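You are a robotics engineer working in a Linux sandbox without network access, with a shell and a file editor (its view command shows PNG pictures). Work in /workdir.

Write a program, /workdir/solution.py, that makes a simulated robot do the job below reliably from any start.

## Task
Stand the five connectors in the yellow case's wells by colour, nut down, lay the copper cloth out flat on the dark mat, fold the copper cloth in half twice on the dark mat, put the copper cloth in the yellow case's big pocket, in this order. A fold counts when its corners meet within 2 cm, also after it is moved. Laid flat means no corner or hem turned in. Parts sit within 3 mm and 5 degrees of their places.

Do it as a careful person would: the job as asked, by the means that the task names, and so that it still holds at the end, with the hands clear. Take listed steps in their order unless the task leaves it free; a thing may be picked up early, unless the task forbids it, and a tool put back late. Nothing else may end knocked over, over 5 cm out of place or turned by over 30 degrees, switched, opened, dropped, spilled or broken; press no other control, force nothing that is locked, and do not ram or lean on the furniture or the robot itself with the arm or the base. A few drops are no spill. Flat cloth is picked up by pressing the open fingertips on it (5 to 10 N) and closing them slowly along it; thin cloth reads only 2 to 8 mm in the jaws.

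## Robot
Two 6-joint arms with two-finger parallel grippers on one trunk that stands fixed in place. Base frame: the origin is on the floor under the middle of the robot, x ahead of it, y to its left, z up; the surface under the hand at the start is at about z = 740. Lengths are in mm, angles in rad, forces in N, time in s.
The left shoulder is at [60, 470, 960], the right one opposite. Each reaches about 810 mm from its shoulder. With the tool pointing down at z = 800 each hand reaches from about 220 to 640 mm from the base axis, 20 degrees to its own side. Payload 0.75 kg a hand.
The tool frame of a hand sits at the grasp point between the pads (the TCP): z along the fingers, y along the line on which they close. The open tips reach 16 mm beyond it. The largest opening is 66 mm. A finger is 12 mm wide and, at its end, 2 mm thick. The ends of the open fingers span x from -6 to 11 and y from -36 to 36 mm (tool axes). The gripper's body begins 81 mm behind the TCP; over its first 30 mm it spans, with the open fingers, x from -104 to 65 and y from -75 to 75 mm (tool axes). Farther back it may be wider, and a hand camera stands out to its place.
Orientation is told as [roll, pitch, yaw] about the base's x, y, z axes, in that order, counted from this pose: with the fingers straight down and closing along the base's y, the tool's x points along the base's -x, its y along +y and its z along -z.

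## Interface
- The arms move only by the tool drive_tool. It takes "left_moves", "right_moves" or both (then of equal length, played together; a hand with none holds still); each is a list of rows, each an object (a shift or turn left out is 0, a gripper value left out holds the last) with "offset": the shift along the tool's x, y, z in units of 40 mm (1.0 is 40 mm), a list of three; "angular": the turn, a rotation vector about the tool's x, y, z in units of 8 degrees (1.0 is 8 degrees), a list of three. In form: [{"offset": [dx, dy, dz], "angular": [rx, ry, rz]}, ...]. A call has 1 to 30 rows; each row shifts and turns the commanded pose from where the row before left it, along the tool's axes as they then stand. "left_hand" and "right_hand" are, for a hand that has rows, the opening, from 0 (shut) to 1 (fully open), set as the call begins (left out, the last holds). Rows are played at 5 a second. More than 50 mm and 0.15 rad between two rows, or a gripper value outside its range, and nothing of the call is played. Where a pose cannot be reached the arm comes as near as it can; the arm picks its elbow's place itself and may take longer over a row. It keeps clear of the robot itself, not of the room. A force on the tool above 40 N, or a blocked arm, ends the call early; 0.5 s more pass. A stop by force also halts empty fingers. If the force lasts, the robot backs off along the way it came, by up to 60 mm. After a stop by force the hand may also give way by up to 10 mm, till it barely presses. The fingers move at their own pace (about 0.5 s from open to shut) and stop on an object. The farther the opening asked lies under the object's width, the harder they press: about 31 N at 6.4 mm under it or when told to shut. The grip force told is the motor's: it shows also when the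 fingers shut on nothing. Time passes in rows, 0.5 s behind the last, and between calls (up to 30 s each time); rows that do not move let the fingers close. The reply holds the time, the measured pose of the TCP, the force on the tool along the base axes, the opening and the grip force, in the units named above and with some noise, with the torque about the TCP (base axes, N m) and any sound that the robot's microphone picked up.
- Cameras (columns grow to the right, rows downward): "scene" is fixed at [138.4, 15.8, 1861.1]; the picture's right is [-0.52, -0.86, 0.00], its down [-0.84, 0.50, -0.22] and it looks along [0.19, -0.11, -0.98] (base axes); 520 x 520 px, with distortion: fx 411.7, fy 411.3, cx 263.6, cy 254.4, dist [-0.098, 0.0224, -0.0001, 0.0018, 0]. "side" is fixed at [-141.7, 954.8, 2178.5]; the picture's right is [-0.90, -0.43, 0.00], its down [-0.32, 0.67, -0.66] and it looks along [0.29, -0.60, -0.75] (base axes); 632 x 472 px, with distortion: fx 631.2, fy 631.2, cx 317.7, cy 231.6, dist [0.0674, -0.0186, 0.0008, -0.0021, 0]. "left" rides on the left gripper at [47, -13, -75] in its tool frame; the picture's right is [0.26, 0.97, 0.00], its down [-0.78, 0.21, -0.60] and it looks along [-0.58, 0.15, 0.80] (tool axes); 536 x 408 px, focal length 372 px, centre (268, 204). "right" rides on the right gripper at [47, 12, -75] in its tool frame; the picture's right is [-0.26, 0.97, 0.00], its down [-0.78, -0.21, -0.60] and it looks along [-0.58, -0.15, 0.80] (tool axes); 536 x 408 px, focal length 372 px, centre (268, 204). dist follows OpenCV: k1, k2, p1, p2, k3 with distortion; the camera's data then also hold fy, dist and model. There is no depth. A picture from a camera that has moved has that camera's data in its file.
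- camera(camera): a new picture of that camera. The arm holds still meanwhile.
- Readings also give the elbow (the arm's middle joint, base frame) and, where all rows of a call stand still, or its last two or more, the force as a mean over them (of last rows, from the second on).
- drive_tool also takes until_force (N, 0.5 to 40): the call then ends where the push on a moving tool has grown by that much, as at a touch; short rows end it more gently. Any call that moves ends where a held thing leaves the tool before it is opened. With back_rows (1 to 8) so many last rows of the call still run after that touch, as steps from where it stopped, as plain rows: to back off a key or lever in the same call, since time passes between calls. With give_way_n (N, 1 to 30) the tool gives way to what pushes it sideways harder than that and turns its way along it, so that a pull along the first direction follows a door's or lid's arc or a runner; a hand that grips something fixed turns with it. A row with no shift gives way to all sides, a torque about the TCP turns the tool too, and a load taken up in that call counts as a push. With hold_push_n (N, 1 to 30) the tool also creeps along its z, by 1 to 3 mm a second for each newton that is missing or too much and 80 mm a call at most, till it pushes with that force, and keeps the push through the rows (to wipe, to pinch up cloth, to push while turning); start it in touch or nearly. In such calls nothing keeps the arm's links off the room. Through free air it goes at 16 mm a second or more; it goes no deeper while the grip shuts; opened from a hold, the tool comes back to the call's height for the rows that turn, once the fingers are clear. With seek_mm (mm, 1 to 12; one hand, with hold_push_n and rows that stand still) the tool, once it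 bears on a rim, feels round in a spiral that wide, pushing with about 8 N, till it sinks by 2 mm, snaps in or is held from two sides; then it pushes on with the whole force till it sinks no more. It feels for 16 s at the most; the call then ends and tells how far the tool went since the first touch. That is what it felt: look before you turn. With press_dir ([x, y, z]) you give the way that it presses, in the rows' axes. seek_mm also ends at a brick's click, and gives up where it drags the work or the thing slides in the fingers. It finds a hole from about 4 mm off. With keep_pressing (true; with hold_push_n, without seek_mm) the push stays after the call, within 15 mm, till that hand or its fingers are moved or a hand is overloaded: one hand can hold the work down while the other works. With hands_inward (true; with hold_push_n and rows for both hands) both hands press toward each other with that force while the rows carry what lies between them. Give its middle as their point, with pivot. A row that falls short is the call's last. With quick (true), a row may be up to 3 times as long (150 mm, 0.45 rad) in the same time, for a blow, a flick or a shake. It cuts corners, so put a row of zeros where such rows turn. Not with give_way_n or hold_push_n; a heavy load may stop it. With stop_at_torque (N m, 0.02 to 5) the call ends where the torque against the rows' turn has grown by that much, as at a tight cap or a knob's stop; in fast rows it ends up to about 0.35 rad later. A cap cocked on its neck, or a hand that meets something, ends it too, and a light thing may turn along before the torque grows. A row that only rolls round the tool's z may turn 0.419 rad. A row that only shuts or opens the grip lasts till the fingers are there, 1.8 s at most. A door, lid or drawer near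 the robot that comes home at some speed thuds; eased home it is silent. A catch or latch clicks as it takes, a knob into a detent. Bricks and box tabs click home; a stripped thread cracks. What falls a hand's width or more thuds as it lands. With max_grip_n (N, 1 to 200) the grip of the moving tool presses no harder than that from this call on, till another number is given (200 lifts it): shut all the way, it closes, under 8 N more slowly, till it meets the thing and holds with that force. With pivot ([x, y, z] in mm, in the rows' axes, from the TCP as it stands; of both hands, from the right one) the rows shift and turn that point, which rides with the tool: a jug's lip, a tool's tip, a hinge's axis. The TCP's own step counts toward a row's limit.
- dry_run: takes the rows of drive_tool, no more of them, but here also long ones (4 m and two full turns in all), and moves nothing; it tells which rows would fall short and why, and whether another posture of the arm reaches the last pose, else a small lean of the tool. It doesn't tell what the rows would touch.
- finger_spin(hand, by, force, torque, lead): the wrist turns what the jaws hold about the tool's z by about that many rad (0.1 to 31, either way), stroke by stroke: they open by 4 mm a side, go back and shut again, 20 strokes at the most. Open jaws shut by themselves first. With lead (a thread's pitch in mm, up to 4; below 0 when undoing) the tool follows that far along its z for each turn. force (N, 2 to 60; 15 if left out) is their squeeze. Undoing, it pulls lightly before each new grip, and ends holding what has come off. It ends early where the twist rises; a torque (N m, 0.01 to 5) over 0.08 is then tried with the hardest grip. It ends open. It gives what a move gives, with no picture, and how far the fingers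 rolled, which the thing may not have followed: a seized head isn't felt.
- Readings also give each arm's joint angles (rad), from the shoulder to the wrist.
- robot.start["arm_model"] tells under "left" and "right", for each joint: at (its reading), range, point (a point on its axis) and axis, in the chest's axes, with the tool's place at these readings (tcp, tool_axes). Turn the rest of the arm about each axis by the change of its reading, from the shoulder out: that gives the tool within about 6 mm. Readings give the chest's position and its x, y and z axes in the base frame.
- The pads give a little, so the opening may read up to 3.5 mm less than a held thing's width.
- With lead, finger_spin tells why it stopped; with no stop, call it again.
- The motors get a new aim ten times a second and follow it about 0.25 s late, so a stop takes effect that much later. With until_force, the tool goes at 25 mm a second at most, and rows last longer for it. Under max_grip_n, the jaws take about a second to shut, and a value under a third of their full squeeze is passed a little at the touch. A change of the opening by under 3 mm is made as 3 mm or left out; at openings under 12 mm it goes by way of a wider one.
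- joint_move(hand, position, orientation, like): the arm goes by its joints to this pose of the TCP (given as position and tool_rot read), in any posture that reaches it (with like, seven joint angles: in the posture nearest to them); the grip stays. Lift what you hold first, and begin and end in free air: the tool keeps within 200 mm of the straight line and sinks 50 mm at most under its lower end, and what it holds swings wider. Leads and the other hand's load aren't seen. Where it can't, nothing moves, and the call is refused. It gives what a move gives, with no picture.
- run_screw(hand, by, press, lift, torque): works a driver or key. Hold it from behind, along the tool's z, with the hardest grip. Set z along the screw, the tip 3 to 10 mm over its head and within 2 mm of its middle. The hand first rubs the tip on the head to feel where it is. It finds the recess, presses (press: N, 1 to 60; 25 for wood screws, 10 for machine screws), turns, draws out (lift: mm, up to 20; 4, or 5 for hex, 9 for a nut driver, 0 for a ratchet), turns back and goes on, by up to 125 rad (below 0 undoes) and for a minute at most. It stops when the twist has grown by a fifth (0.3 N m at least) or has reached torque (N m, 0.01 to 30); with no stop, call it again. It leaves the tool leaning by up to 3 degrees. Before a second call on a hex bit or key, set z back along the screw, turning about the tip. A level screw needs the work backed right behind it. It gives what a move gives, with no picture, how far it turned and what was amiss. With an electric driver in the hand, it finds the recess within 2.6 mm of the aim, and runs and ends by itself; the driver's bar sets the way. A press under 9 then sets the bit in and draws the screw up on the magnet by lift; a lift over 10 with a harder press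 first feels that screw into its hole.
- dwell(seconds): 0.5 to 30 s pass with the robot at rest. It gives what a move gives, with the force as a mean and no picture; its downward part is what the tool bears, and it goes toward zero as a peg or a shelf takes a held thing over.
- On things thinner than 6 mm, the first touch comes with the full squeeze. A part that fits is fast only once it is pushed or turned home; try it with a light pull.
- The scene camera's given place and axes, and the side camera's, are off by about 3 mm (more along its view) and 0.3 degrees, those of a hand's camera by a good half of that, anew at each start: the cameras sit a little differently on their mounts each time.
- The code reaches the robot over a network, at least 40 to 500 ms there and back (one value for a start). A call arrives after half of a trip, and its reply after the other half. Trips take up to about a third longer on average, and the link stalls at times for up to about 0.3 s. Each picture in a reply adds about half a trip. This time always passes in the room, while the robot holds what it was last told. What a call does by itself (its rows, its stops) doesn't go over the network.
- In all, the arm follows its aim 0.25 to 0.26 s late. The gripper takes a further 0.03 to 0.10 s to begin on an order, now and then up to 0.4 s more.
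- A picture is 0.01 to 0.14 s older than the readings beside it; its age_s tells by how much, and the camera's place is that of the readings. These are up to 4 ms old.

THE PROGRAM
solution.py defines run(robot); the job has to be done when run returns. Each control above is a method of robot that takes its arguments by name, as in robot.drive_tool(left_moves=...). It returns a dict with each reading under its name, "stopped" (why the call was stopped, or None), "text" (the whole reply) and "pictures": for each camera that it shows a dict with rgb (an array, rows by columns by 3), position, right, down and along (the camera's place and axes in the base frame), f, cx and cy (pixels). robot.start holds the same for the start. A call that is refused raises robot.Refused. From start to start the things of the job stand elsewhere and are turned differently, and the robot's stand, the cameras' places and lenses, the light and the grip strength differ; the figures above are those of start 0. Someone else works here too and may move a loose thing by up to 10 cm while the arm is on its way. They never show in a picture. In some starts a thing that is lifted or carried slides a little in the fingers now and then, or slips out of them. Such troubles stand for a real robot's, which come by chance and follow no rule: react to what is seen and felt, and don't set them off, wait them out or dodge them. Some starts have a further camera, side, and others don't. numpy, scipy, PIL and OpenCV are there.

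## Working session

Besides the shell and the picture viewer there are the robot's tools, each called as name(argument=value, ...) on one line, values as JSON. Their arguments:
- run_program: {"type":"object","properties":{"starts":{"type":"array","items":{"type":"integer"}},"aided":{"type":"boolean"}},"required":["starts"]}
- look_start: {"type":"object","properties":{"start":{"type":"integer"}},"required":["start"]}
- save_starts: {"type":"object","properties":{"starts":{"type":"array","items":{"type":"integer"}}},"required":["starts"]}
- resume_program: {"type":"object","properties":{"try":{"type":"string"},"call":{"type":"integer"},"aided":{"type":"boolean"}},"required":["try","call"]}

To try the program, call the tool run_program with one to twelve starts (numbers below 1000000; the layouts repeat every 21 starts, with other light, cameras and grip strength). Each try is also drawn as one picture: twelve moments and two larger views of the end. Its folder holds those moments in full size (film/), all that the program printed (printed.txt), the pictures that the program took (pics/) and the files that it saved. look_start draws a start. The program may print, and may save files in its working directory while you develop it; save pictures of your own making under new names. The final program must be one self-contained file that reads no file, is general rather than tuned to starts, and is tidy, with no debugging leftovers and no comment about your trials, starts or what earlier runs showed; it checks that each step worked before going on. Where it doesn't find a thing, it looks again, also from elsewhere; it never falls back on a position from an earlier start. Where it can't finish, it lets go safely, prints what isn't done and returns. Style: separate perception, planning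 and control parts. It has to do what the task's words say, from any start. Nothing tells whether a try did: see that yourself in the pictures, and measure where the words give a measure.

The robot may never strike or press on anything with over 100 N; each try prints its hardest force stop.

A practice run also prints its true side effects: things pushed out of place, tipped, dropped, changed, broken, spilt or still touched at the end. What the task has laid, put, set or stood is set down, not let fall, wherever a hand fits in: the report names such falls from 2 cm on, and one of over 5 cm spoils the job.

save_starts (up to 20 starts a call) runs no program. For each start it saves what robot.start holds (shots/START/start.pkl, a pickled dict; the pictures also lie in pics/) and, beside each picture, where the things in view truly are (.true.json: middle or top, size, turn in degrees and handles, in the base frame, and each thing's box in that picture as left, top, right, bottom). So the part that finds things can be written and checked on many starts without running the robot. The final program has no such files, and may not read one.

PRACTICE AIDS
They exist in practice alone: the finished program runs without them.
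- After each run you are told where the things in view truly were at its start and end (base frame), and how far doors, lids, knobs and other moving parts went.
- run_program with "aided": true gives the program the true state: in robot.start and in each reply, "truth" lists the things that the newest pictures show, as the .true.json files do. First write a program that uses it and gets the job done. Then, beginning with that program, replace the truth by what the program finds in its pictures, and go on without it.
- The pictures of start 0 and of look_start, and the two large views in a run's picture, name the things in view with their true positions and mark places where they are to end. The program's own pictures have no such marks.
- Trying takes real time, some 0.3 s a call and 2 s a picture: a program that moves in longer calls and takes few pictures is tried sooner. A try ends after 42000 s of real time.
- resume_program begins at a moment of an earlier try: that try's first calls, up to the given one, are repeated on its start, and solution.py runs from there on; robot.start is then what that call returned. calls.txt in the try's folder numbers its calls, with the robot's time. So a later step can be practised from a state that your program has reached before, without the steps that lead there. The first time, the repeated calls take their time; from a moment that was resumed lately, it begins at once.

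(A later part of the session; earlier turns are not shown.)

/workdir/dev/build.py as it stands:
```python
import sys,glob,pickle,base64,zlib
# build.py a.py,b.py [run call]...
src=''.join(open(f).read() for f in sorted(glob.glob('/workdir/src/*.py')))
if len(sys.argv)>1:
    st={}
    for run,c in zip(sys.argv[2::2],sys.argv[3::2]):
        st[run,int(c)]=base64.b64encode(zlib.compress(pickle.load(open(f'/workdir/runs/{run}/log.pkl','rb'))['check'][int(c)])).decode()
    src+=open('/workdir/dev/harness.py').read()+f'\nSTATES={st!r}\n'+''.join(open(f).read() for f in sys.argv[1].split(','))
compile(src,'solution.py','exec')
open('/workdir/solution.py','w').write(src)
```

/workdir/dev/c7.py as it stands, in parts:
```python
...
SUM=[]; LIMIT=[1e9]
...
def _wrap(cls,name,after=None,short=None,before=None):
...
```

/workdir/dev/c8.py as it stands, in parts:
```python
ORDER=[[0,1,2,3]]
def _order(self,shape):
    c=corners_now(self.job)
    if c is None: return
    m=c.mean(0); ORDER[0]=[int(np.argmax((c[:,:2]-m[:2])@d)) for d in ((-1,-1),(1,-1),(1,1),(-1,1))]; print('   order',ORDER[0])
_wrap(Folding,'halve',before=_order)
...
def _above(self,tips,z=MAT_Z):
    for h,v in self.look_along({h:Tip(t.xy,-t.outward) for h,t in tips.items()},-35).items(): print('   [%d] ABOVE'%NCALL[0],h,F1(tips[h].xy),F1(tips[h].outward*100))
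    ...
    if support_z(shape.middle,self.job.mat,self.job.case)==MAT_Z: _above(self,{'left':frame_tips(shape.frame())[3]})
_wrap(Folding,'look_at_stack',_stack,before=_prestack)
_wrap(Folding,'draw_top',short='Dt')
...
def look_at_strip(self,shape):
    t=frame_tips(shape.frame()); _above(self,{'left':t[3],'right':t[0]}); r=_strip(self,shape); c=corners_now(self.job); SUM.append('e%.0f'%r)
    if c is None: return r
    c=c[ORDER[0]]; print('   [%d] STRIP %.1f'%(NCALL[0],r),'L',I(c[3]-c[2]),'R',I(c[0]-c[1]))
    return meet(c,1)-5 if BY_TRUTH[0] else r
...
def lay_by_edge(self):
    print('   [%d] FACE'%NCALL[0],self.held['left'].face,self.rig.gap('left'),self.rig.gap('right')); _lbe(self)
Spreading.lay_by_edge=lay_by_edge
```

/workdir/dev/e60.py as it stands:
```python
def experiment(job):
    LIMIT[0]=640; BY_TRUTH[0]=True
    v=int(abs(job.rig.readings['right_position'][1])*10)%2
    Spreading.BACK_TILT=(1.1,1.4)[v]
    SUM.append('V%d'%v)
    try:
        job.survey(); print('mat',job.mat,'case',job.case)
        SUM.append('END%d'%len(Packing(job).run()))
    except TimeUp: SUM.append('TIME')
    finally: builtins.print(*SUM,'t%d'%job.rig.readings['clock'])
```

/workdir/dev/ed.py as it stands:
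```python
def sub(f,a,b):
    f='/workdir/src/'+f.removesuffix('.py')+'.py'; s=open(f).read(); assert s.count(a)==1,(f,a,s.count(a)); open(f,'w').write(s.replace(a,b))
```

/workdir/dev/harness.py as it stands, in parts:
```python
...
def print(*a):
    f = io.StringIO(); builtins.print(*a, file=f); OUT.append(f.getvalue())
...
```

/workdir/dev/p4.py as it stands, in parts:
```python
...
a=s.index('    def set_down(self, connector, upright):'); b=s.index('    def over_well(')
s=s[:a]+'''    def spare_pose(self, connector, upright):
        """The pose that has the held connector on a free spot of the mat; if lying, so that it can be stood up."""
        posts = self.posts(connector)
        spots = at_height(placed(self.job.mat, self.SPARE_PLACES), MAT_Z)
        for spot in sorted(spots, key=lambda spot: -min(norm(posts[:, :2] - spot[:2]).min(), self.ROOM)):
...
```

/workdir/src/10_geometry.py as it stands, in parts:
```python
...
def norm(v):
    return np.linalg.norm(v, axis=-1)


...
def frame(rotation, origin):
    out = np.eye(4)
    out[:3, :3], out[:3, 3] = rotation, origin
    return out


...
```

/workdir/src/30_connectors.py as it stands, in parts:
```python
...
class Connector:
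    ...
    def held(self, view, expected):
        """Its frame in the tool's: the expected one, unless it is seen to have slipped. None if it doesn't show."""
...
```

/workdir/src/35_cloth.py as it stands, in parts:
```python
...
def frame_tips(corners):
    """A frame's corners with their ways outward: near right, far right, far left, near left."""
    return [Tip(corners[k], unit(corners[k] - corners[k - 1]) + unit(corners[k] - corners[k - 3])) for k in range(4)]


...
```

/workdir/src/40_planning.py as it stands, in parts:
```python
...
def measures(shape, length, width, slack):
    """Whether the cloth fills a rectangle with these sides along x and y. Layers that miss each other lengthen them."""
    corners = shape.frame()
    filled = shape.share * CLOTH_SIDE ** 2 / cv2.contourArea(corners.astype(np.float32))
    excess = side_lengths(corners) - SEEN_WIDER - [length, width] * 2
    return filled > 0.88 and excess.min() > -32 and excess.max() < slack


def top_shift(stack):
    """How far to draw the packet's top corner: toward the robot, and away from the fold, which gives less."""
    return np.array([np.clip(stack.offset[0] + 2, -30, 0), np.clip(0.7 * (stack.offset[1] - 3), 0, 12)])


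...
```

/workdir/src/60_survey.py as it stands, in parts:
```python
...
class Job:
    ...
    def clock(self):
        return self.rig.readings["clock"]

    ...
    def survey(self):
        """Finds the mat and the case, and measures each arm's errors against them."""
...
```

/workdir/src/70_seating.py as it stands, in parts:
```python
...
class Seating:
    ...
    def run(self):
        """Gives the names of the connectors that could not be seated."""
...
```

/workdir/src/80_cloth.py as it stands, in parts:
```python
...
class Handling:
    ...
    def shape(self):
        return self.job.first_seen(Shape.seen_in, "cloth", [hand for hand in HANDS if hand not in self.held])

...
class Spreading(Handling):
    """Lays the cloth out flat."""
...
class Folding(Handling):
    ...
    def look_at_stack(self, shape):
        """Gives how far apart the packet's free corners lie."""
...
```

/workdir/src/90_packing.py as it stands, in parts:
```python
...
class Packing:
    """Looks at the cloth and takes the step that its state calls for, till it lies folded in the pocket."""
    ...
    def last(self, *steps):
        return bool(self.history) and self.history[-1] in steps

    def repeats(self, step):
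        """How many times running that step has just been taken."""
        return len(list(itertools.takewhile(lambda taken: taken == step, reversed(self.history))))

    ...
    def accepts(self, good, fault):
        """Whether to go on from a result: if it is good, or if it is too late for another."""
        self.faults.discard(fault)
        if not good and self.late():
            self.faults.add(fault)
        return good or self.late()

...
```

```bash
cd /workdir; ls dev | tr '\n' ' '; echo; ls runs | cut -c1-3 | uniq -c | tr '\n' ' '; cat sum.txt | head -30; grep -n "class Folding" -A60 old/src_051/80_cloth.py | head -150
```

```text
base0.py build.py c2.py c3.py c4.py c5.py c6.py c7.py c8.py c9.py close.pkl common.py e1.py e10.py e11.py e12.py e13.py e14.py e15.py e16.py e17.py e18.py e19.py e2.py e20.py e3.py e30.py e31.py e32.py e33.py e34.py e4.py e40.py e41.py e42.py e43.py e44.py e45.py e46.py e5.py e50.py e51.py e52.py e53.py e6.py e60.py e7.py e70.py e71.py e8.py e9.py ed.py edit1.py f2.pkl fake.py harness.py lib.py lint.py mm.py old2_35_cloth.py old2_80_cloth.py old_80_cloth.py p1.py p2.py p3.py p4.py r46.pkl res.sh src_v1 t1.py t10.py t100.py t101.py t102.py t103.py t104.py t105.py t106.py t107.py t108.py t109.py t11.py t12.py t13.py t14.py t15.py t16.py t17.py t18.py t19.py t2.py t20.py t21.py t22.py t23.py t24.py t25.py t26.py t27.py t28.py t29.py t3.py t30.py t31.py t32.py t33.py t34.py t35.py t36.py t37.py t38.py t39.py t4.py t40.py t41.py t42.py t43.py t44.py t45.py t46.py t47.py t48.py t49.py t5.py t50.py t51.py t52.py t53.py t54.py t55.py t56.py t57.py t58.py t59.py t6.py t60.py t61.py t62.py t63.py t64.py t65.py t66.py t67.py t68.py t69.py t7.py t70.py t71.py t72.py t73.py t74.py t75.py t76.py t77.py t78.py t79.py t8.py t80.py t81.py t82.py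 t83.py t84.py t85.py t86.py t87.py t88.py t89.py t9.py t90.py t91.py t92.py t93.py t94.py t95.py t96.py t97.py t98.py t99.py tile.py u.py vis0.py x1.py x2.py x3.py x4.py x5.py 
      1 003       2 004       2 005       1 006       6 007       6 008       6 009       2 010       6 011       1 012       1 013       1 014       1 015       1 016       1 017       1 018       1 019       1 020       1 021       1 022       1 023      12 024       1 025       1 026       1 027       1 028       1 029       1 030       1 031       1 032       1 033       1 034       1 035      12 036      12 037       1 038       1 039       1 040       1 041       1 042       1 043       1 044       1 045      12 046       1 047       1 048       1 049      12 050      12 051       1 052       1 053       1 054      12 055      12 056      12 057      12 058      12 059      12 060      12 061      12 062      12 063      12 064      12 065       1 066       1 067       1 068       1 069      12 070      12 071      12 072      12 073 0 ['scene', 'right', 'left', 'side'] L [351.2, -13.6, 951.1] R [253.4, -376.5, 1072.3] chest [0.1, 0.0, 959.9] [1.0, 0.0, 0.0] sh [60.0, 470.0, 0.0] [60.0, -470.0, 0.0] cam [ 138.4   15.8 1861.1] 411.7 371.6 371.6
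     red attenuator {'centre': [313.0, -580.0, 768.0], 'size': [20.0, 20.0, 56.0], 'yaw': -94.0, 'tilt': 0, 'foot_top_z': [740.0, 797.0]}
     orange attenuator {'centre': [222.0, -409.0, 768.0], 'size': [20.0, 20.0, 56.0], 'yaw': -172.0, 'tilt': 0, 'foot_top_z': [740.0, 797.0]}
     blue attenuator {'centre': [226.0, -301.0, 768.0], 'size': [20.0, 20.0, 56.0], 'yaw': -99.0, 'tilt': 0, 'foot_top_z': [740.0, 797.0]}
     white finned load {'centre': [253.0, -523.0, 769.0], 'size': [32.0, 32.0, 58.0], 'yaw': -159.0, 'tilt': 0, 'foot_top_z': [740.0, 798.0]}
     green stub aerial {'centre': [259.0, -344.0, 780.0], 'size': [20.0, 20.0, 80.0], 'yaw': -52.0, 'tilt': 0, 'foot_top_z': [740.0, 820.0]}
     copper cloth {'centre': [429.0, 304.0, 762.0], 'corners': [[362.0, 188.0, 741.0], [524.0, 330.0, 741.0], [414.0, 406.0, 748.0], [327.0, 242.0, 741.0]], 'top_z': 797.0, 'own_corners': [[524.0, 330.0, 741.0], [429.0, 302.0, 741.0], [327.0, 242.0, 741.0], [506.0, 333.0, 760.0]], 'lies_open': 0.19}
     dark mat {'top': [430.0, -30.0, 742.0], 'size': [410.0, 410.0], 'yaw': -90.0}
     yellow case's big pocket {'top': [465.0, -375.0, 744.0], 'size': [220.0, 223.0], 'yaw': -90.0}
     yellow case {'centre': [435.0, -375.0, 757.0], 'size': [226.0, 290.0, 34.0], 'yaw': -90.0, 'tilt': 0, 'foot_top_z': [740.0, 774.0]}
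     leaflet {'centre': [777.0, 18.0, 873.0], 'size': [420.0, 193.0, 265.0], 'yaw': -97.0, 'tilt': 0, 'foot_top_z': [740.0, 1005.0]}
1 ['scene', 'right', 'left', 'side'] L [284.5, -39.1, 951.4] R [313.8, -450.6, 1013.9] chest [0.0, -0.1, 959.9] [1.0, 0.0, 0.0] sh [60.0, 470.0, 0.0] [60.0, -470.0, 0.0] cam [  74.1 -143.8 1843.9] 446.4 371.6 371.6
     red attenuator {'centre': [255.0, -479.0, 768.0], 'size': [20.0, 20.0, 56.0], 'yaw': -88.0, 'tilt': 0, 'foot_top_z': [740.0, 797.0]}
     orange attenuator {'centre': [253.0, -360.0, 768.0], 'size': [20.0, 20.0, 56.0], 'yaw': -36.0, 'tilt': 0, 'foot_top_z': [740.0, 797.0]}
     blue attenuator {'centre': [227.0, -282.0, 768.0], 'size': [20.0, 20.0, 56.0], 'yaw': -95.0, 'tilt': 0, 'foot_top_z': [740.0, 797.0]}
     white finned load {'centre': [350.0, -569.0, 769.0], 'size': [32.0, 32.0, 58.0], 'yaw': 108.0, 'tilt': 0, 'foot_top_z': [740.0, 798.0]}
     green stub aerial {'centre': [292.0, -560.0, 780.0], 'size': [20.0, 20.0, 80.0], 'yaw': -145.0, 'tilt': 0, 'foot_top_z': [740.0, 820.0]}
     copper cloth {'centre': [443.0, 336.0, 757.0], 'corners': [[403.0, 211.0, 749.0], [533.0, 379.0, 741.0], [424.0, 434.0, 746.0], [334.0, 273.0, 741.0]], 'top_z': 795.0, 'own_corners': [[533.0, 379.0, 741.0], [437.0, 352.0, 741.0], [334.0, 273.0, 741.0], [510.0, 322.0, 741.0]], 'lies_open': 0.21}
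     dark mat {'top': [430.0, -30.0, 742.0], 'size': [410.0, 410.0], 'yaw': -90.0}
     yellow case's big pocket {'top': [465.0, -375.0, 744.0], 'size': [220.0, 223.0], 'yaw': -90.0}
     yellow case {'centre': [435.0, -375.0, 757.0], 'size': [226.0, 290.0, 34.0], 'yaw': -90.0, 'tilt': 0, 'foot_top_z': [740.0, 774.0]}
2 ['scene', 'right', 'left', 'side'] L [351.2, -9.3, 951.1] R [326.1, -461.6, 1003.1] chest [-0.1, -0.0, 959.9] [1.0, 0.0, 0.0] sh [60.0, 470.0, 0.0] [60.0, -470.0, 0.0] cam [   3.1    6.3 1809.6] 437.5 371.6 371.6
     red attenuator {'centre': [251.0, -373.0, 768.0], 'size': [20.0, 20.0, 56.0], 'yaw': -73.0, 'tilt': 0, 'foot_top_z': [740.0, 797.0]}
     orange attenuator {'centre': [253.0, -451.0, 768.0], 'size': [20.0, 20.0, 56.0], 'yaw': -97.0, 'tilt': 0, 'foot_top_z': [740.0, 797.0]}
     blue attenuator {'centre': [244.0, -270.0, 768.0], 'size': [20.0, 20.0, 56.0], 'yaw': -95.0, 'tilt': 0, 'foot_top_z': [740.0, 797.0]}
     white finned load {'centre': [333.0, -562.0, 769.0], 'size': [32.0, 32.0, 58.0], 'yaw': 32.0, 'tilt': 0, 'foot_top_z': [740.0, 798.0]}
     green stub aerial {'centre': [237.0, -318.0, 780.0], 'size': [20.0, 20.0, 80.0], 'yaw': 74.0, 'tilt': 0, 'foot_top_z': [740.0, 820.0]}
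     copper cloth {'centre': [402.0, 297.0, 759.0], 'corners': [[435.0, 171.0, 760.0], [458.0, 384.0, 741.0], [336.0, 358.0, 748.0], [334.0, 197.0, 741.0]], 'top_z': 795.0, 'own_corners': [[458.0, 384.0, 741.0], [398.0, 311.0, 741.0], [334.0, 197.0, 741.0], [466.0, 361.0, 741.0]], 'lies_open': 0.23}
     dark mat {'top': [430.0, -30.0, 742.0], 'size': [410.0, 410.0], 'yaw': -90.0}
     yellow case's big pocket {'top': [465.0, -375.0, 744.0], 'size': [220.0, 223.0], 'yaw': -90.0}
317:class Folding(Handling):
318-    """Folds the flat cloth twice and puts it into the pocket."""
319-
320-    # The way of a fold is a low roof, so that the half that lies still stays: share of the way, and of it as height.
321-    ROOF = [(0.03, 0.05), (0.25, 0.27), (0.5, 0.42), (0.72, 0.30), (0.88, 0.18)]
322-    SIGHT = 40.0
323-
324-    def sight(self, hand, tip, slack):
325-        """The target as the hand over it sees it; None if it doesn't."""
326-        return tip_near(self.rig.look(hand), Tip(tip.xy, tip.outward, rise=3), self.floor(hand), slack)
327-
328-    def fold_once(self, shape):
329-        """Lays the far half on the near half."""
330-        near_right, far_right, far_left, near_left = (Tip(shape.farthest(tip.outward).xy, tip.outward)
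331-                                                      for tip in corner_tips(shape.frame()))
332-        targets = {"left": near_left, "right": near_right}
333-        self.take({"left": far_left, "right": far_right})
334-        starts = {hand: self.tips(hand)[:2] for hand in HANDS}
335-        ends = {hand: self.held[hand].place(tip, OTHER_FACE) for hand, tip in targets.items()}
336-        span = norm(sum(ends[hand] - starts[hand] for hand in HANDS)) / 2
337-
338-        def station(share, rise):
339-            turns = {hand: min(1.0, 1.3 * share) * self.held[hand].turn(targets[hand].outward, OTHER_FACE) for hand in HANDS}
340-            leans = {hand: (1 - share) * turned(self.held[hand].lean, turns[hand])
341-                     - max(0.0, 2 * share - 1) * self.LAY_TILT * targets[hand].outward for hand in HANDS}
342-            return self.station({hand: starts[hand] + share * (ends[hand] - starts[hand]) for hand in HANDS},
343-                                rise * span + 4, turns, leans)
344-
345-        self.carry([station(*step) for step in self.ROOF]
346-                   + [self.over(targets, OTHER_FACE, self.SIGHT, self.LAY_TILT, (8, 0))], pace=16, rest=1)
347-        self.targets = targets = {hand: self.sight(hand, tip, 20) or tip for hand, tip in targets.items()}
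348-        self.lay_down(targets, OTHER_FACE)
349-
350-    def tow(self, shape, way_to_go):
351-        """Draws the strip to the left by the middle of its left end."""
352-        far_left, near_left = shape.frame()[2:]
353-        end = Tip((far_left + near_left) / 2, left_of(far_left - near_left))
354-        self.take({"left": end}, TWO_LAYERS, blind=["left"])
355-        target = {"left": end.shifted(way_to_go * end.outward)}
356-        self.carry([self.lift_off(["left"], 12), self.over(target, SAME_FACE, 25, self.LAY_TILT)], pace=10)
357-        self.lay_down(target, SAME_FACE)
358-
359-    def fold_again(self, shape):
360-        """Lays the right half on the left half, after drawing the strip to where both hands reach its left end.
361-
362-        The left hand has the loose corners, the right hand the end of the crease. They lean apart to make room.
363-        """
364-        near_right, far_right, far_left, near_left = corner_tips(shape.frame())
365-        along = unit(far_left.xy - far_right.xy)
366-        far_left.outward, far_right.outward = (unit(side * along - 0.42 * left_of(along)) for side in (1, -1))
367-        near_right, near_left = (Tip(shape.farthest(tip.outward).xy, tip.outward) for tip in (near_right, near_left))
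368-        self.take({"left": near_right, "right": far_right}, TWO_LAYERS, blind=["right"], leans={"left": 0.3, "right": -0.24})
369-        draw = max(0.0, near_left.xy[1] - max(35, self.job.mat[1] + 40))
370-        targets = {"left": near_left.shifted(-draw * along), "right": far_left.shifted(-draw * along)}
371-        starts = {hand: self.tips(hand)[:2] for hand in HANDS}
372-
373-        def station(short, height, share):
374-            """The hands that far short of their landing."""
375-            turns = {hand: share * self.held[hand].turn(targets[hand].outward, OTHER_FACE) for hand in HANDS}
376-            leans = {"left": (1 - share) * self.held["left"].lean - share * self.LAY_TILT * targets["left"].outward,
377-                     "right": (1 - share) * self.held["right"].lean + share * np.array([0.0, 0.3])}
```

```bash
cd /workdir/dev; cat > edit2.py <<'E'
from ed import sub
sub('90_packing','''    MOST_STEPS = 90
''','''    MOST_STEPS = 400
''')
sub('90_packing','''    PATIENCE = 1600.0
    FOLD_SLACK = 13.0
    # How far apart the corners may look: to need no more care, after the first fold, and after the second.
    NEAT, STRIP_SPREAD, PACKET_SPREAD = 11.0, 15.0, 16.5
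''','''    PATIENCE = 6000.0
    FOLD_SLACK = 13.0
    # How far apart the corners may look after the first fold, and after the second: at first and in the end.
    STRIP_SPREAD, PACKET_SPREADS = 15.0, (13.0, 16.5)
    # Between these spreads the top corner is worth drawing over the others.
    DRAWN_FROM, DRAWN_UP_TO = 12.0, 38.0
''')
sub('90_packing','''    def in_pocket(self, shape):
''','''    def meets(self, spread):
        """Whether the packet's corners look close enough; with a margin while there is time for another try."""
        return spread < np.interp(self.job.clock() / self.PATIENCE, (0.4, 0.9), self.PACKET_SPREADS)

    def in_pocket(self, shape):
''')
sub('90_packing','''self.accepts(self.folding.look_at_stack(shape) < self.PACKET_SPREAD,
''','''self.accepts(self.meets(self.folding.look_at_stack(shape)),
''')
sub('90_packing','''        spread = folding.look_at_stack(shape)
        wanted = self.NEAT + 2 * self.repeats(folding.draw_top)
        if spread > wanted and norm(top_shift(folding.stack)) > 5 and self.repeats(folding.draw_top) < 3:
            return folding.draw_top
        good = spread < self.PACKET_SPREAD and measures(shape, half, half, self.FOLD_SLACK)
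''','''        spread = folding.look_at_stack(shape)
        if self.last(folding.square_up) and self.DRAWN_FROM < spread < self.DRAWN_UP_TO:
            if norm(top_shift(folding.stack)) > 5:
                return folding.draw_top
        good = self.meets(spread - 2) and measures(shape, half, half, self.FOLD_SLACK)
''')
E
PYTHONPATH=. python3 edit2.py
python3 - <<'E'
s=open('c8.py').read()
s=s.replace("_wrap(Folding,'look_at_stack',_stack,before=_prestack)","_wrap(Folding,'look_at_stack',_stack)")
s=s.replace("t=frame_tips(shape.frame()); _above(self,{'left':t[3],'right':t[0]}); r=_strip","r=_strip")
s=s.replace("print('   order',ORDER[0])","print('   order',ORDER[0]); SUM.append('KL' if ORDER[0][3]%2 else 'KR')")
s=s.replace("print('   [%d] FACE'%NCALL[0],self.held['left'].face,","print('   [%d] FACE'%NCALL[0],self.held['left'].face,self.held['right'].face,")
s+='''
_tri=Spreading.lay_triangle
def lay_triangle(self,free):
    if free=='right': SUM.append('H')
    return _tri(self,free)
Spreading.lay_triangle=lay_triangle
'''
open('c8.py','w').write(s)
open('e60.py','w').write('''def experiment(job):
    LIMIT[0]=760
    try:
        job.survey(); print('mat',job.mat,'case',job.case)
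        while True: SUM.append('END%d'%len(Packing(job).run()))
    except TimeUp: SUM.append('TIME')
    finally: builtins.print(*SUM,'t%d'%job.rig.readings['clock'])
''')
E
python3 lint.py; python3 build.py c7.py,c8.py,e60.py; cd ..; python3 -c "import solution"; df -h /workdir | tail -1; du -sh runs
```

```text
unused local a set_tone
unused local b set_tone
unused local along box
unused local pixels best_camera_turn
unused local normals best_camera_turn
unused local ring silhouette
unused local well find
unused local stations __init__
unused local box corners
unused local middles side_middles
unused local cloth __init__
unused local lean standing_grip
unused local pivot holding_poses
unused local chest __init__
unused local height descend
unused local bearing put_in
unused local inward locate
unused local shift let_go
unused local turns let_go
unused local height let_go
unused local corner open_out
unused local half lay_triangle
unused local middle lay_triangle
unused local middle lay_by_edge
unused local tilts over
unused local shift over
unused local half halve
attrs? set()
long lines 0 of 2702
/dev/vda        252G  3.6G   78G   5% /
2.0G	runs
```

```bash
cd /workdir/dev; sed -i 's/LIMIT\[0\]=760/LIMIT[0]=225/' e60.py; python3 build.py c7.py,c8.py,e60.py; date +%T > /tmp/t0; cat /tmp/t0
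```

```text
19:08:59
```

run_program(starts=[188,189,190], aided=true)

```text
start 188: the program ran to its end; ended at 228 s after 147 calls; force stops 0; side effects: shield cloth is still touched; picture: runs/074_start188/film.png
truly, at the start (base frame, mm): red attenuator middle [308.0, -556.0, 768.0], turned 43.0 degrees; orange attenuator middle [226.0, -360.0, 768.0], turned -122.0 degrees; blue attenuator middle [222.0, -280.0, 768.0], turned -91.0 degrees; white finned load middle [253.0, -453.0, 769.0], turned -92.0 degrees; green stub aerial middle [261.0, -313.0, 780.0], turned 127.0 degrees; copper cloth middle [410.0, 294.0, 760.0], its own corners [[469.0, 370.0, 744.0], [405.0, 307.0, 741.0], [325.0, 206.0, 741.0], [484.0, 346.0, 741.0]], 21% lying open; dark mat top [430.0, -30.0, 742.0], turned -90.0 degrees; yellow case's big pocket top [465.0, -375.0, 744.0], turned -90.0 degrees; yellow case middle [435.0, -375.0, 757.0], turned -90.0 degrees
truly, at the end (base frame, mm): red attenuator middle [308.0, -556.0, 768.0], turned 43.0 degrees; orange attenuator middle [226.0, -360.0, 768.0], turned -122.0 degrees; blue attenuator middle [222.0, -280.0, 768.0], turned -91.0 degrees; white finned load middle [253.0, -453.0, 769.0], turned -92.0 degrees; green stub aerial middle [261.0, -313.0, 780.0], turned 127.0 degrees; copper cloth middle [412.0, -24.0, 747.0], its own corners [[288.0, -149.0, 755.0], [507.0, -161.0, 743.0], [577.0, 83.0, 748.0], [282.0, 114.0, 743.0]], 79% lying open; dark mat top [430.0, -30.0, 742.0], turned -90.0 degrees; yellow case middle [435.0, -375.0, 757.0], turned -90.0 degrees; leaflet middle [772.0, -190.0, 873.0], turned -93.0 degrees
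21 O D 47 S 51 L 81 A TIME t227

start 189: the program ran to its end; ended at 229 s after 138 calls; force stops 0; side effects: shield cloth is still touched; picture: runs/074_start189/film.png
truly, at the start (base frame, mm): red attenuator middle [313.0, -580.0, 768.0], turned -94.0 degrees; orange attenuator middle [222.0, -409.0, 768.0], turned -172.0 degrees; blue attenuator middle [226.0, -301.0, 768.0], turned -99.0 degrees; white finned load middle [253.0, -523.0, 769.0], turned -159.0 degrees; green stub aerial middle [259.0, -344.0, 780.0], turned -52.0 degrees; copper cloth middle [429.0, 304.0, 762.0], its own corners [[524.0, 330.0, 741.0], [429.0, 302.0, 741.0], [327.0, 242.0, 741.0], [506.0, 333.0, 760.0]], 19% lying open; dark mat top [430.0, -30.0, 742.0], turned -90.0 degrees; yellow case's big pocket top [465.0, -375.0, 744.0], turned -90.0 degrees; yellow case middle [435.0, -375.0, 757.0], turned -90.0 degrees; leaflet middle [777.0, 18.0, 873.0], turned -97.0 degrees
truly, at the end (base frame, mm): red attenuator middle [313.0, -580.0, 768.0], turned -94.0 degrees; orange attenuator middle [222.0, -409.0, 768.0], turned -172.0 degrees; blue attenuator middle [226.0, -301.0, 768.0], turned -99.0 degrees; white finned load middle [253.0, -523.0, 769.0], turned -159.0 degrees; green stub aerial middle [259.0, -344.0, 780.0], turned -52.0 degrees; copper cloth middle [374.0, 199.0, 750.0], its own corners [[336.0, 380.0, 776.0], [287.0, 168.0, 743.0], [476.0, 33.0, 756.0], [346.0, 90.0, 745.0]], 39% lying open; dark mat top [430.0, -30.0, 742.0], turned -90.0 degrees; yellow case's big pocket top [465.0, -375.0, 744.0], turned -90.0 degrees; leaflet middle [777.0, 18.0, 873.0], turned -97.0 degrees; yellow case middle [435.0, -375.0, 757.0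], turned -90.0 degrees
19 O D 39 D 39 TIME t228

start 190: the program ran to its end; ended at 267 s after 151 calls; force stops 0; side effects: none; picture: runs/074_start190/film.png
truly, at the start (base frame, mm): red attenuator middle [255.0, -479.0, 768.0], turned -88.0 degrees; orange attenuator middle [253.0, -360.0, 768.0], turned -36.0 degrees; blue attenuator middle [227.0, -282.0, 768.0], turned -95.0 degrees; white finned load middle [350.0, -569.0, 769.0], turned 108.0 degrees; green stub aerial middle [292.0, -560.0, 780.0], turned -145.0 degrees; copper cloth middle [443.0, 336.0, 757.0], its own corners [[533.0, 379.0, 741.0], [437.0, 352.0, 741.0], [334.0, 273.0, 741.0], [510.0, 322.0, 741.0]], 21% lying open; dark mat top [430.0, -30.0, 742.0], turned -90.0 degrees; yellow case's big pocket top [465.0, -375.0, 744.0], turned -90.0 degrees; yellow case middle [435.0, -375.0, 757.0], turned -90.0 degrees
truly, at the end (base frame, mm): red attenuator middle [255.0, -479.0, 768.0], turned -88.0 degrees; orange attenuator middle [253.0, -360.0, 768.0], turned -36.0 degrees; blue attenuator middle [227.0, -282.0, 768.0], turned -95.0 degrees; white finned load middle [350.0, -569.0, 769.0], turned 108.0 degrees; green stub aerial middle [292.0, -560.0, 780.0], turned -145.0 degrees; copper cloth middle [428.0, -15.0, 744.0], its own corners [[561.0, -182.0, 743.0], [606.0, 127.0, 743.0], [289.0, 141.0, 752.0], [265.0, -132.0, 743.0]], 91% lying open; dark mat top [430.0, -30.0, 742.0], turned -90.0 degrees; yellow case's big pocket top [465.0, -375.0, 744.0], turned -90.0 degrees
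21 O D 42 H S 44 L 92 B 91 TIME t266
```

run_program(starts=[191,192,193], aided=true)

```text
start 191: the program ran to its end; ended at 244 s after 139 calls; force stops 0; side effects: none; picture: runs/075_start191/film.png
truly, at the start (base frame, mm): red attenuator middle [251.0, -373.0, 768.0], turned -73.0 degrees; orange attenuator middle [253.0, -451.0, 768.0], turned -97.0 degrees; blue attenuator middle [244.0, -270.0, 768.0], turned -95.0 degrees; white finned load middle [333.0, -562.0, 769.0], turned 32.0 degrees; green stub aerial middle [237.0, -318.0, 780.0], turned 74.0 degrees; copper cloth middle [402.0, 297.0, 759.0], its own corners [[458.0, 384.0, 741.0], [398.0, 311.0, 741.0], [334.0, 197.0, 741.0], [466.0, 361.0, 741.0]], 23% lying open; dark mat top [430.0, -30.0, 742.0], turned -90.0 degrees; yellow case's big pocket top [465.0, -375.0, 744.0], turned -90.0 degrees; yellow case middle [435.0, -375.0, 757.0], turned -90.0 degrees
truly, at the end (base frame, mm): red attenuator middle [251.0, -373.0, 768.0], turned -73.0 degrees; orange attenuator middle [253.0, -451.0, 768.0], turned -97.0 degrees; blue attenuator middle [244.0, -270.0, 768.0], turned -95.0 degrees; white finned load middle [333.0, -562.0, 769.0], turned 32.0 degrees; green stub aerial middle [237.0, -318.0, 780.0], turned 74.0 degrees; copper cloth middle [430.0, -12.0, 747.0], its own corners [[294.0, -189.0, 747.0], [285.0, 27.0, 743.0], [540.0, 161.0, 751.0], [590.0, -128.0, 754.0]], 81% lying open; dark mat top [430.0, -30.0, 742.0], turned -90.0 degrees; yellow case's big pocket top [465.0, -375.0, 744.0], turned -90.0 degrees
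23 O D 40 H S 47 L 74 A L 81 TIME t244

start 192: the program ran to its end; ended at 247 s after 135 calls; force stops 0; side effects: none; picture: runs/075_start192/film.png
truly, at the start (base frame, mm): red attenuator middle [417.0, -635.0, 768.0], turned -1.0 degrees; orange attenuator middle [291.0, -512.0, 768.0], turned -87.0 degrees; blue attenuator middle [296.0, -447.0, 768.0], turned 178.0 degrees; white finned load middle [381.0, -587.0, 769.0], turned -72.0 degrees; green stub aerial middle [304.0, -318.0, 780.0], turned 170.0 degrees; copper cloth middle [471.0, 295.0, 761.0], its own corners [[546.0, 360.0, 749.0], [461.0, 302.0, 741.0], [380.0, 218.0, 741.0], [530.0, 288.0, 752.0]], 17% lying open; dark mat top [480.0, -80.0, 742.0], turned -90.0 degrees; yellow case's big pocket top [515.0, -425.0, 744.0], turned -90.0 degrees
truly, at the end (base frame, mm): red attenuator middle [417.0, -635.0, 768.0], turned -1.0 degrees; orange attenuator middle [291.0, -512.0, 768.0], turned -87.0 degrees; blue attenuator middle [296.0, -447.0, 768.0], turned 178.0 degrees; white finned load middle [381.0, -587.0, 769.0], turned -72.0 degrees; green stub aerial middle [304.0, -318.0, 780.0], turned 170.0 degrees; copper cloth middle [425.0, -70.0, 745.0], its own corners [[608.0, 68.0, 743.0], [295.0, 90.0, 743.0], [278.0, -211.0, 743.0], [534.0, -230.0, 743.0]], 89% lying open; dark mat top [480.0, -80.0, 742.0], turned -90.0 degrees; yellow case's big pocket top [515.0, -425.0, 744.0], turned -90.0 degrees
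17 O D 43 D 41 S 48 L 89 TIME t246

start 193: the program ran to its end; ended at 251 s after 128 calls; force stops 0; side effects: none; picture: runs/075_start193/film.png
truly, at the start (base frame, mm): red attenuator middle [281.0, -480.0, 768.0], turned -136.0 degrees; orange attenuator middle [444.0, -532.0, 768.0], turned -56.0 degrees; blue attenuator middle [289.0, -281.0, 768.0], turned -80.0 degrees; white finned load middle [378.0, -529.0, 769.0], turned -111.0 degrees; green stub aerial middle [285.0, -369.0, 780.0], turned -108.0 degrees; copper cloth middle [451.0, 274.0, 759.0], its own corners [[503.0, 358.0, 750.0], [448.0, 286.0, 741.0], [365.0, 184.0, 741.0], [534.0, 336.0, 741.0]], 24% lying open; dark mat top [480.0, -30.0, 742.0], turned -90.0 degrees; yellow case's big pocket top [515.0, -375.0, 744.0], turned -90.0 degrees; yellow case middle [485.0, -375.0, 757.0], turned -90.0 degrees
truly, at the end (base frame, mm): red attenuator middle [281.0, -480.0, 768.0], turned -136.0 degrees; orange attenuator middle [444.0, -532.0, 768.0], turned -56.0 degrees; blue attenuator middle [289.0, -281.0, 768.0], turned -80.0 degrees; white finned load middle [378.0, -529.0, 769.0], turned -111.0 degrees; green stub aerial middle [285.0, -369.0, 780.0], turned -108.0 degrees; copper cloth middle [440.0, -26.0, 749.0], its own corners [[612.0, -164.0, 743.0], [553.0, 86.0, 753.0], [319.0, 132.0, 757.0], [290.0, -172.0, 747.0]], 73% lying open; dark mat top [480.0, -30.0, 742.0], turned -90.0 degrees; yellow case's big pocket top [515.0, -375.0, 744.0], turned -90.0 degrees
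24 O D 41 H S 42 L 73 TIME t250
```

```bash
cd /workdir; cat /tmp/t0; ls -ld --time-style=full-iso runs/07[45]_*; ls -l --time-style=full-iso runs/074_start188 runs/075_start191
```

```text
19:24:38
drwxr-xr-x 4 agent agent 4096 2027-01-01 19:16:26.212532552 +0000 runs/074_start188
drwxr-xr-x 4 agent agent 4096 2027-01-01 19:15:13.812529499 +0000 runs/074_start189
drwxr-xr-x 4 agent agent 4096 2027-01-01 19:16:29.084532674 +0000 runs/074_start190
drwxr-xr-x 4 agent agent 4096 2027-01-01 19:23:43.960551016 +0000 runs/075_start191
drwxr-xr-x 4 agent agent 4096 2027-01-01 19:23:46.688551131 +0000 runs/075_start192
drwxr-xr-x 4 agent agent 4096 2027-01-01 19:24:37.212553262 +0000 runs/075_start193
runs/074_start188:
total 2076
-rw-r--r-- 1 agent agent   3028 1970-01-01 00:00:00.000000000 +0000 calls.txt
drwxr-xr-x 2 agent agent   4096 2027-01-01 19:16:26.112532548 +0000 film
-rw-r--r-- 1 agent agent 997596 1970-01-01 00:00:00.000000000 +0000 film.png
-rw-r--r-- 1 agent agent 959500 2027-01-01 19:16:14.617171980 +0000 log.pkl
-rw-r--r-- 1 agent agent   1995 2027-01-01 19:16:14.618243161 +0000 log.txt
drwxr-xr-x 2 agent agent   4096 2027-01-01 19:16:14.573072419 +0000 pics
-rw-r--r-- 1 agent agent     32 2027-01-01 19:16:14.612532063 +0000 printed.txt
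-rw-r--r-- 1 agent agent 142160 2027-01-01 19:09:24.661641697 +0000 solution.py

runs/075_start191:
total 2020
-rw-r--r-- 1 agent agent   2855 1970-01-01 00:00:00.000000000 +0000 calls.txt
drwxr-xr-x 2 agent agent   4096 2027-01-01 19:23:43.900551013 +0000 film
-rw-r--r-- 1 agent agent 992303 1970-01-01 00:00:00.000000000 +0000 film.png
-rw-r--r-- 1 agent agent 907606 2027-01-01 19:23:36.328550694 +0000 log.pkl
-rw-r--r-- 1 agent agent   2142 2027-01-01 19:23:36.333001360 +0000 log.txt
drwxr-xr-x 2 agent agent   4096 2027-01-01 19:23:36.202725257 +0000 pics
-rw-r--r-- 1 agent agent     39 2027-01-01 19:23:36.324550694 +0000 printed.txt
-rw-r--r-- 1 agent agent 142160 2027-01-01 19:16:43.432218040 +0000 solution.py
```

```bash
cd /workdir; for d in runs/074_start190 runs/075_start191 runs/075_start193 runs/074_start188; do echo == $d; grep -v 'text:' $d/log.txt | cut -c1-220; done; cat mont.py; cat dev/tile.py
```

```text
== runs/074_start190
mat [429.76 -30.92   0.  ] case [ 434.84 -375.69    0.  ]
[40] SHAPE 0.194/0.21 true [[533,379,741],[437,352,741],[334,273,741],[510,322,741]]
   71 s: open_out: the cloth covers 19% of its size
[40] OPEN_OUT t=71 
   located l[-1,1] rise 0
   [54] touch 38 l miss[-1,1,1] at[345,272] yaw -93 lean 2
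   [57] gaps [2.0] at ['[365,272,0][2,0]'] [[533,379,742],[437,352,741],[366,280,754],[510,321,741]]
   took {l:Tip([334,272],176,f1)}
[57] DRAW_OUT t=93 [438,324] 340
[61] SHAPE 0.415/0.42 true [[261,-41,743],[305,84,759],[335,383,786],[371,132,744]]
   located r[-3,0] rise 0
   [74] touch 38 r miss[-1,-2,-3] at[262,-30] yaw -11 lean 2
   [77] gaps [1.6] at ['[265,-11,-2][0,1]'] [[267,-12,748],[305,85,760],[334,384,785],[371,132,744]]
   took {r:Tip([261,-39],-100,f3)}
[77] LAY_TRIANGLE t=128 right
[86] SHAPE 0.445/0.44 true [[538,-180,758],[381,35,755],[537,240,778],[334,52,753]]
   located r[-1,0] rise 4
   [98] touch 38 r miss[-1,-2,-1] at[345,53] yaw 81 lean 4
   [101] gaps [2.0] at ['[361,53,-1][2,3]'] [[538,-180,758],[379,34,751],[537,241,777],[360,62,759]]
   took {r:Tip([334,53],171,f9)}
   [101] FACE -1 1 2.0 2.0
[101] LAY_BY_EDGE t=168
[112] SHAPE 0.950/0.92 true [[586,-187,743],[594,135,743],[288,158,754],[283,-109,743]]
      frame [[283,-159],[592,-196],[600,129],[289,155]] [311,325,312,314] ['Tip([306,-134],-132,f34)', 'Tip([584,-185],-54,f13)']
   [115] BLUNT 21.4 [600,129] short 1 z 0 sides [307,322]
   [115] BLUNT 0.9 [592,-196] short 10 z 0 sides [313,322]
   [119] BLUNT -0.0 [289,155] short -3 z 11 sides [267,307]
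   [119] BLUNT 27.6 [283,-159] short 33 z 0 sides [267,313]
  214 s: corners cut off by 27.6, 0.9, 21.4, -0.0 mm
  214 s: smooth: the cloth covers 95% of its size
[119] SMOOTH t=213 
[151] SHAPE 0.937/0.91 true [[561,-182,743],[606,127,743],[289,141,752],[265,-132,743]]
      frame [[255,-161],[559,-187],[605,134],[297,155]] [305,324,309,319] ['Tip([272,-138],-126,f29)', 'Tip([299,142],97,f13)', 'Tip([601,127],58,f8)']
  266 s: lay_again: the cloth covers 94% of its size
== runs/075_start191
mat [429.   -30.09   0.  ] case [ 434.1  -375.09    0.  ]
[40] SHAPE 0.212/0.23 true [[458,384,741],[398,311,741],[334,197,741],[466,361,741]]
   68 s: open_out: the cloth covers 21% of its size
[40] OPEN_OUT t=68 
   located l[0,-1] rise 0
   [53] touch 38 l miss[-1,1,0] at[345,201] yaw -74 lean 2
   [56] gaps [1.5] at ['[362,208,-1][1,0]'] [[458,384,741],[398,311,741],[358,219,757],[466,361,741]]
   took {l:Tip([334,197],-164,f2)}
[56] DRAW_OUT t=88 [405,279] 340
[60] SHAPE 0.399/0.4 true [[244,-32,743],[368,76,772],[329,382,787],[376,99,743]]
   located r[-1,0] rise 0
   [72] touch 38 r miss[-2,-2,-3] at[238,-20] yaw -5 lean 4
   [75] gaps [1.5] at ['[239,0,-3][-3,1]'] [[234,0,756],[369,77,772],[327,383,786],[376,100,743]]
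   took {r:Tip([242,-30],-94,f6)}
[75] LAY_TRIANGLE t=121 right
[84] SHAPE 0.483/0.47 true [[538,-174,770],[386,28,743],[531,238,780],[345,59,743]]
   located r[1,2] rise 0
   [96] touch 38 r miss[-1,0,-1] at[356,64] yaw 81 lean 7
   [99] gaps [2.0] at ['[371,64,-1][2,7]'] [[538,-174,770],[386,28,743],[532,238,779],[373,57,743]]
   took {r:Tip([344,60],171,f4)}
   [99] FACE -1 1 1.5 2.0
[99] LAY_BY_EDGE t=160
[110] SHAPE 0.758/0.74 true [[592,-161,744],[563,46,745],[297,134,765],[283,-118,743]]
      frame [[274,-158],[599,-168],[581,79],[302,119]] [325,248,282,278] ['Tip([291,-132],-123,f30)', 'Tip([589,-160],-37,f12)']
  192 s: lay_again: the cloth covers 76% of its size
[110] LAY_AGAIN t=191 
   located l[-19,6] rise 20 r[-2,2] rise 4
   [125] touch 38 l miss[1,-2,0] at[568,85] yaw -47 lean 12 r miss[2,1,1] at[588,-146] yaw 41 lean 10
   [128] gaps [1.9, 1.9] at ['[559,74,2][8,-10]', '[580,-135,1][8,9]'] [[581,-138,754],[564,24,757],[298,130,766],[283,-119,743]]
   took {l:Tip([564,92],43,f7) r:Tip([590,-160],-48,f5)}
   [128] FACE -1 -1 1.9 1.9
[128] LAY_BY_EDGE t=211
[139] SHAPE 0.838/0.81 true [[294,-189,747],[285,27,743],[540,161,751],[590,-128,754]]
      frame [[293,-192],[602,-132],[572,170],[269,75]] [315,303,317,268] ['Tip([296,-45],-179,f20)', 'Tip([279,60],124,f17)', 'Tip([562,156],55,f16)', 'Tip([594,-127],-30,f9)']
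  244 s: lay_again: the cloth covers 84% of its size
== runs/075_start193
mat [478.55 -28.95   0.  ] case [ 483.98 -373.83    0.  ]
[40] SHAPE 0.226/0.24 true [[503,358,750],[448,286,741],[365,184,741],[534,336,741]]
   80 s: open_out: the cloth covers 23% of its size
[40] OPEN_OUT t=80 
   located l[-1,4] rise 0
   [52] touch 38 l miss[0,-2,2] at[375,186] yaw -75 lean 2
   [55] gaps [1.5] at ['[395,191,1][2,0]'] [[503,358,750],[448,286,741],[395,199,756],[534,336,741]]
   took {l:Tip([363,185],-165,f6)}
[55] DRAW_OUT t=103 [448,261] 370.55
[58] SHAPE 0.399/0.41 true [[251,-35,749],[399,84,759],[366,376,785],[393,137,743]]
   located r[-8,-6] rise 0
   [70] touch 38 r miss[-1,0,1] at[253,-20] yaw 148 lean 2
   [73] gaps [0.0] at ['[263,-2,-1][1,1]'] [[250,-17,746],[399,85,759],[364,377,783],[393,137,743]]
   located r[-6,9] rise 0
   [89] touch 46 r miss[-1,-1,2] at[247,-7] yaw 148 lean 4
   [92] gaps [2.2] at ['[256,12,0][-2,3]'] [[271,-10,742],[397,85,760],[363,378,782],[393,138,743]]
   took {r:Tip([242,-22],-122,f21)}
[92] LAY_TRIANGLE t=167 right
[101] SHAPE 0.424/0.42 true [[566,-190,746],[379,25,743],[538,226,779],[349,43,748]]
   located r[2,1] rise 0
   [114] touch 38 r miss[-1,0,1] at[361,46] yaw 79 lean 2
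   [117] gaps [1.8] at ['[378,48,1][2,2]'] [[560,-190,746],[373,24,743],[538,227,778],[378,51,762]]
   took {r:Tip([350,46],168,f6)}
   [117] FACE -1 1 1.5 1.8
[117] LAY_BY_EDGE t=216
[128] SHAPE 0.746/0.73 true [[612,-164,743],[553,86,753],[319,132,757],[290,-172,747]]
      frame [[291,-181],[613,-162],[597,84],[312,106]] [323,247,286,288] ['Tip([566,74],18,f32)', 'Tip([451,70],82,f27)', 'Tip([316,-18],171,f14)', 'Tip([296,-172],-119,f10)']
  251 s: lay_again: the cloth covers 75% of its size
== runs/074_start188
mat [428.62 -31.42  -0.  ] case [ 433.51 -376.32    0.  ]
[40] SHAPE 0.195/0.21 true [[469,370,744],[405,307,741],[325,206,741],[484,346,741]]
   68 s: open_out: the cloth covers 19% of its size
[40] OPEN_OUT t=67 
   located l[0,4] rise 0
   [52] touch 38 l miss[0,-1,2] at[336,207] yaw -80 lean 2
   [55] gaps [2.0] at ['[352,212,1][1,1]'] [[469,370,744],[405,307,741],[352,223,757],[484,346,741]]
   took {l:Tip([325,205],-169,f6)}
[55] DRAW_OUT t=86 [408,280] 340
[59] SHAPE 0.467/0.47 true [[289,-14,749],[453,102,743],[332,381,785],[382,108,743]]
   located r[0,3] rise 6
   [71] touch 38 r miss[1,1,0] at[284,-3] yaw 25 lean 2
   [74] gaps [0.0] at ['[279,11,1][0,1]'] [[287,-9,754],[454,103,743],[330,382,784],[382,109,743]]
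   located r[0,0] rise 0
   [90] touch 46 r miss[-1,-1,0] at[281,-1] yaw 25 lean 2
   [93] gaps [2.9] at ['[276,18,1][-1,1]'] [[265,14,745],[454,104,743],[330,382,783],[382,109,743]]
   took {r:Tip([288,-15],-64,f12)}
[93] LAY_TRIANGLE t=137 left
[102] SHAPE 0.524/0.51 true [[527,-145,766],[403,-28,743],[596,211,742],[358,39,743]]
   located l[2,-2] rise 0
   [114] touch 38 l miss[-1,-1,1] at[358,47] yaw -114 lean 2
   [117] gaps [2.5] at ['[372,41,2][1,0]'] [[528,-146,765],[404,-29,743],[596,211,743],[368,30,743]]
   took {l:Tip([348,53],155,f15)}
   [117] FACE 1 1 2.5 2.5
[117] LAY_BY_EDGE t=177
[128] SHAPE 0.840/0.81 true [[288,-149,755],[514,-192,743],[588,117,750],[282,114,743]]
      frame [[310,-163],[528,-202],[594,118],[263,151]] [221,326,333,318] ['Tip([285,130],136,f30)', 'Tip([511,-191],-31,f19)']
  208 s: lay_again: the cloth covers 84% of its size
[128] LAY_AGAIN t=207 
   located l[-6,0] rise 5 r[-4,3] rise 8
   [144] touch 38 l miss[0,-2,1] at[580,102] yaw -51 lean 14 r miss[-3,-1,-3] at[499,-186] yaw 31 lean 2
   [147] gaps [2.5, 2.5] at ['[569,91,4][8,-12]', '[491,-172,-2][-1,1]'] [[288,-149,755],[507,-161,743],[577,83,748],[282,114,743]]
   took {l:Tip([585,116],39,f4) r:Tip([507,-193],-58,f14)}
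   [147] FACE -1 -1 2.5 2.5
import cv2,numpy as np
for g in range(0,21,6):
    ims=[]
    for i in range(g,g+6):
        if i<21:
            im=cv2.imread(f'shots/{i}/pics/000_scene.png'); im=cv2.resize(im,(520,520)); cv2.putText(im,str(i),(5,25),0,0.9,(0,255,255),2)
        else: im=np.zeros((520,520,3),np.uint8)
        ims.append(im)
    cv2.imwrite(f'pics/m{g}.png',np.vstack([np.hstack(ims[:3]),np.hstack(ims[3:])]))
import sys,cv2,numpy as np,os
# tile.py out cols scale files...
out,cols,sc=sys.argv[1],int(sys.argv[2]),float(sys.argv[3]); fs=sys.argv[4:]
ims=[]
for f in fs:
    im=cv2.imread(f); im=cv2.resize(im,None,fx=sc,fy=sc,interpolation=cv2.INTER_AREA if sc<1 else cv2.INTER_CUBIC)
    cv2.putText(im,os.path.basename(f)[:-4][:22],(3,14),0,0.45,(0,255,255),1); ims.append(im)
H=max(i.shape[0] for i in ims);W=max(i.shape[1] for i in ims)
ims=[np.pad(i,((0,H-i.shape[0]),(0,W-i.shape[1]),(0,0))) for i in ims]
while len(ims)%cols: ims.append(np.zeros((H,W,3),np.uint8))
cv2.imwrite(out,np.vstack([np.hstack(ims[i:i+cols]) for i in range(0,len(ims),cols)]))
```

```bash
cd /workdir; ls runs/074_start190/pics | grep scene.png; fs=""; for d in runs/074_start190 runs/075_start191 runs/075_start193 runs/071_start158; do fs="$fs $(ls $d/pics/*scene.png | sed -n '4,7p')"; done; python3 - $fs <<'E'
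import sys,cv2,numpy as np
ims=[]
for f in sys.argv[1:]:
    im=cv2.imread(f)[110:370,110:370]; im=cv2.resize(im,None,fx=1.4,fy=1.4,interpolation=cv2.INTER_CUBIC); cv2.putText(im,f[5:17]+f.split('/')[-1][:3],(3,14),0,.45,(0,255,255),1); ims.append(im)
cv2.imwrite('pics/a.png',np.vstack([np.hstack(ims[i:i+4]) for i in range(0,16,4)]))
E
```

```text
000_scene.png
002_scene.png
003_scene.png
004_scene.png
050_scene.png
076_scene.png
106_scene.png
137_scene.png
181_scene.png
```

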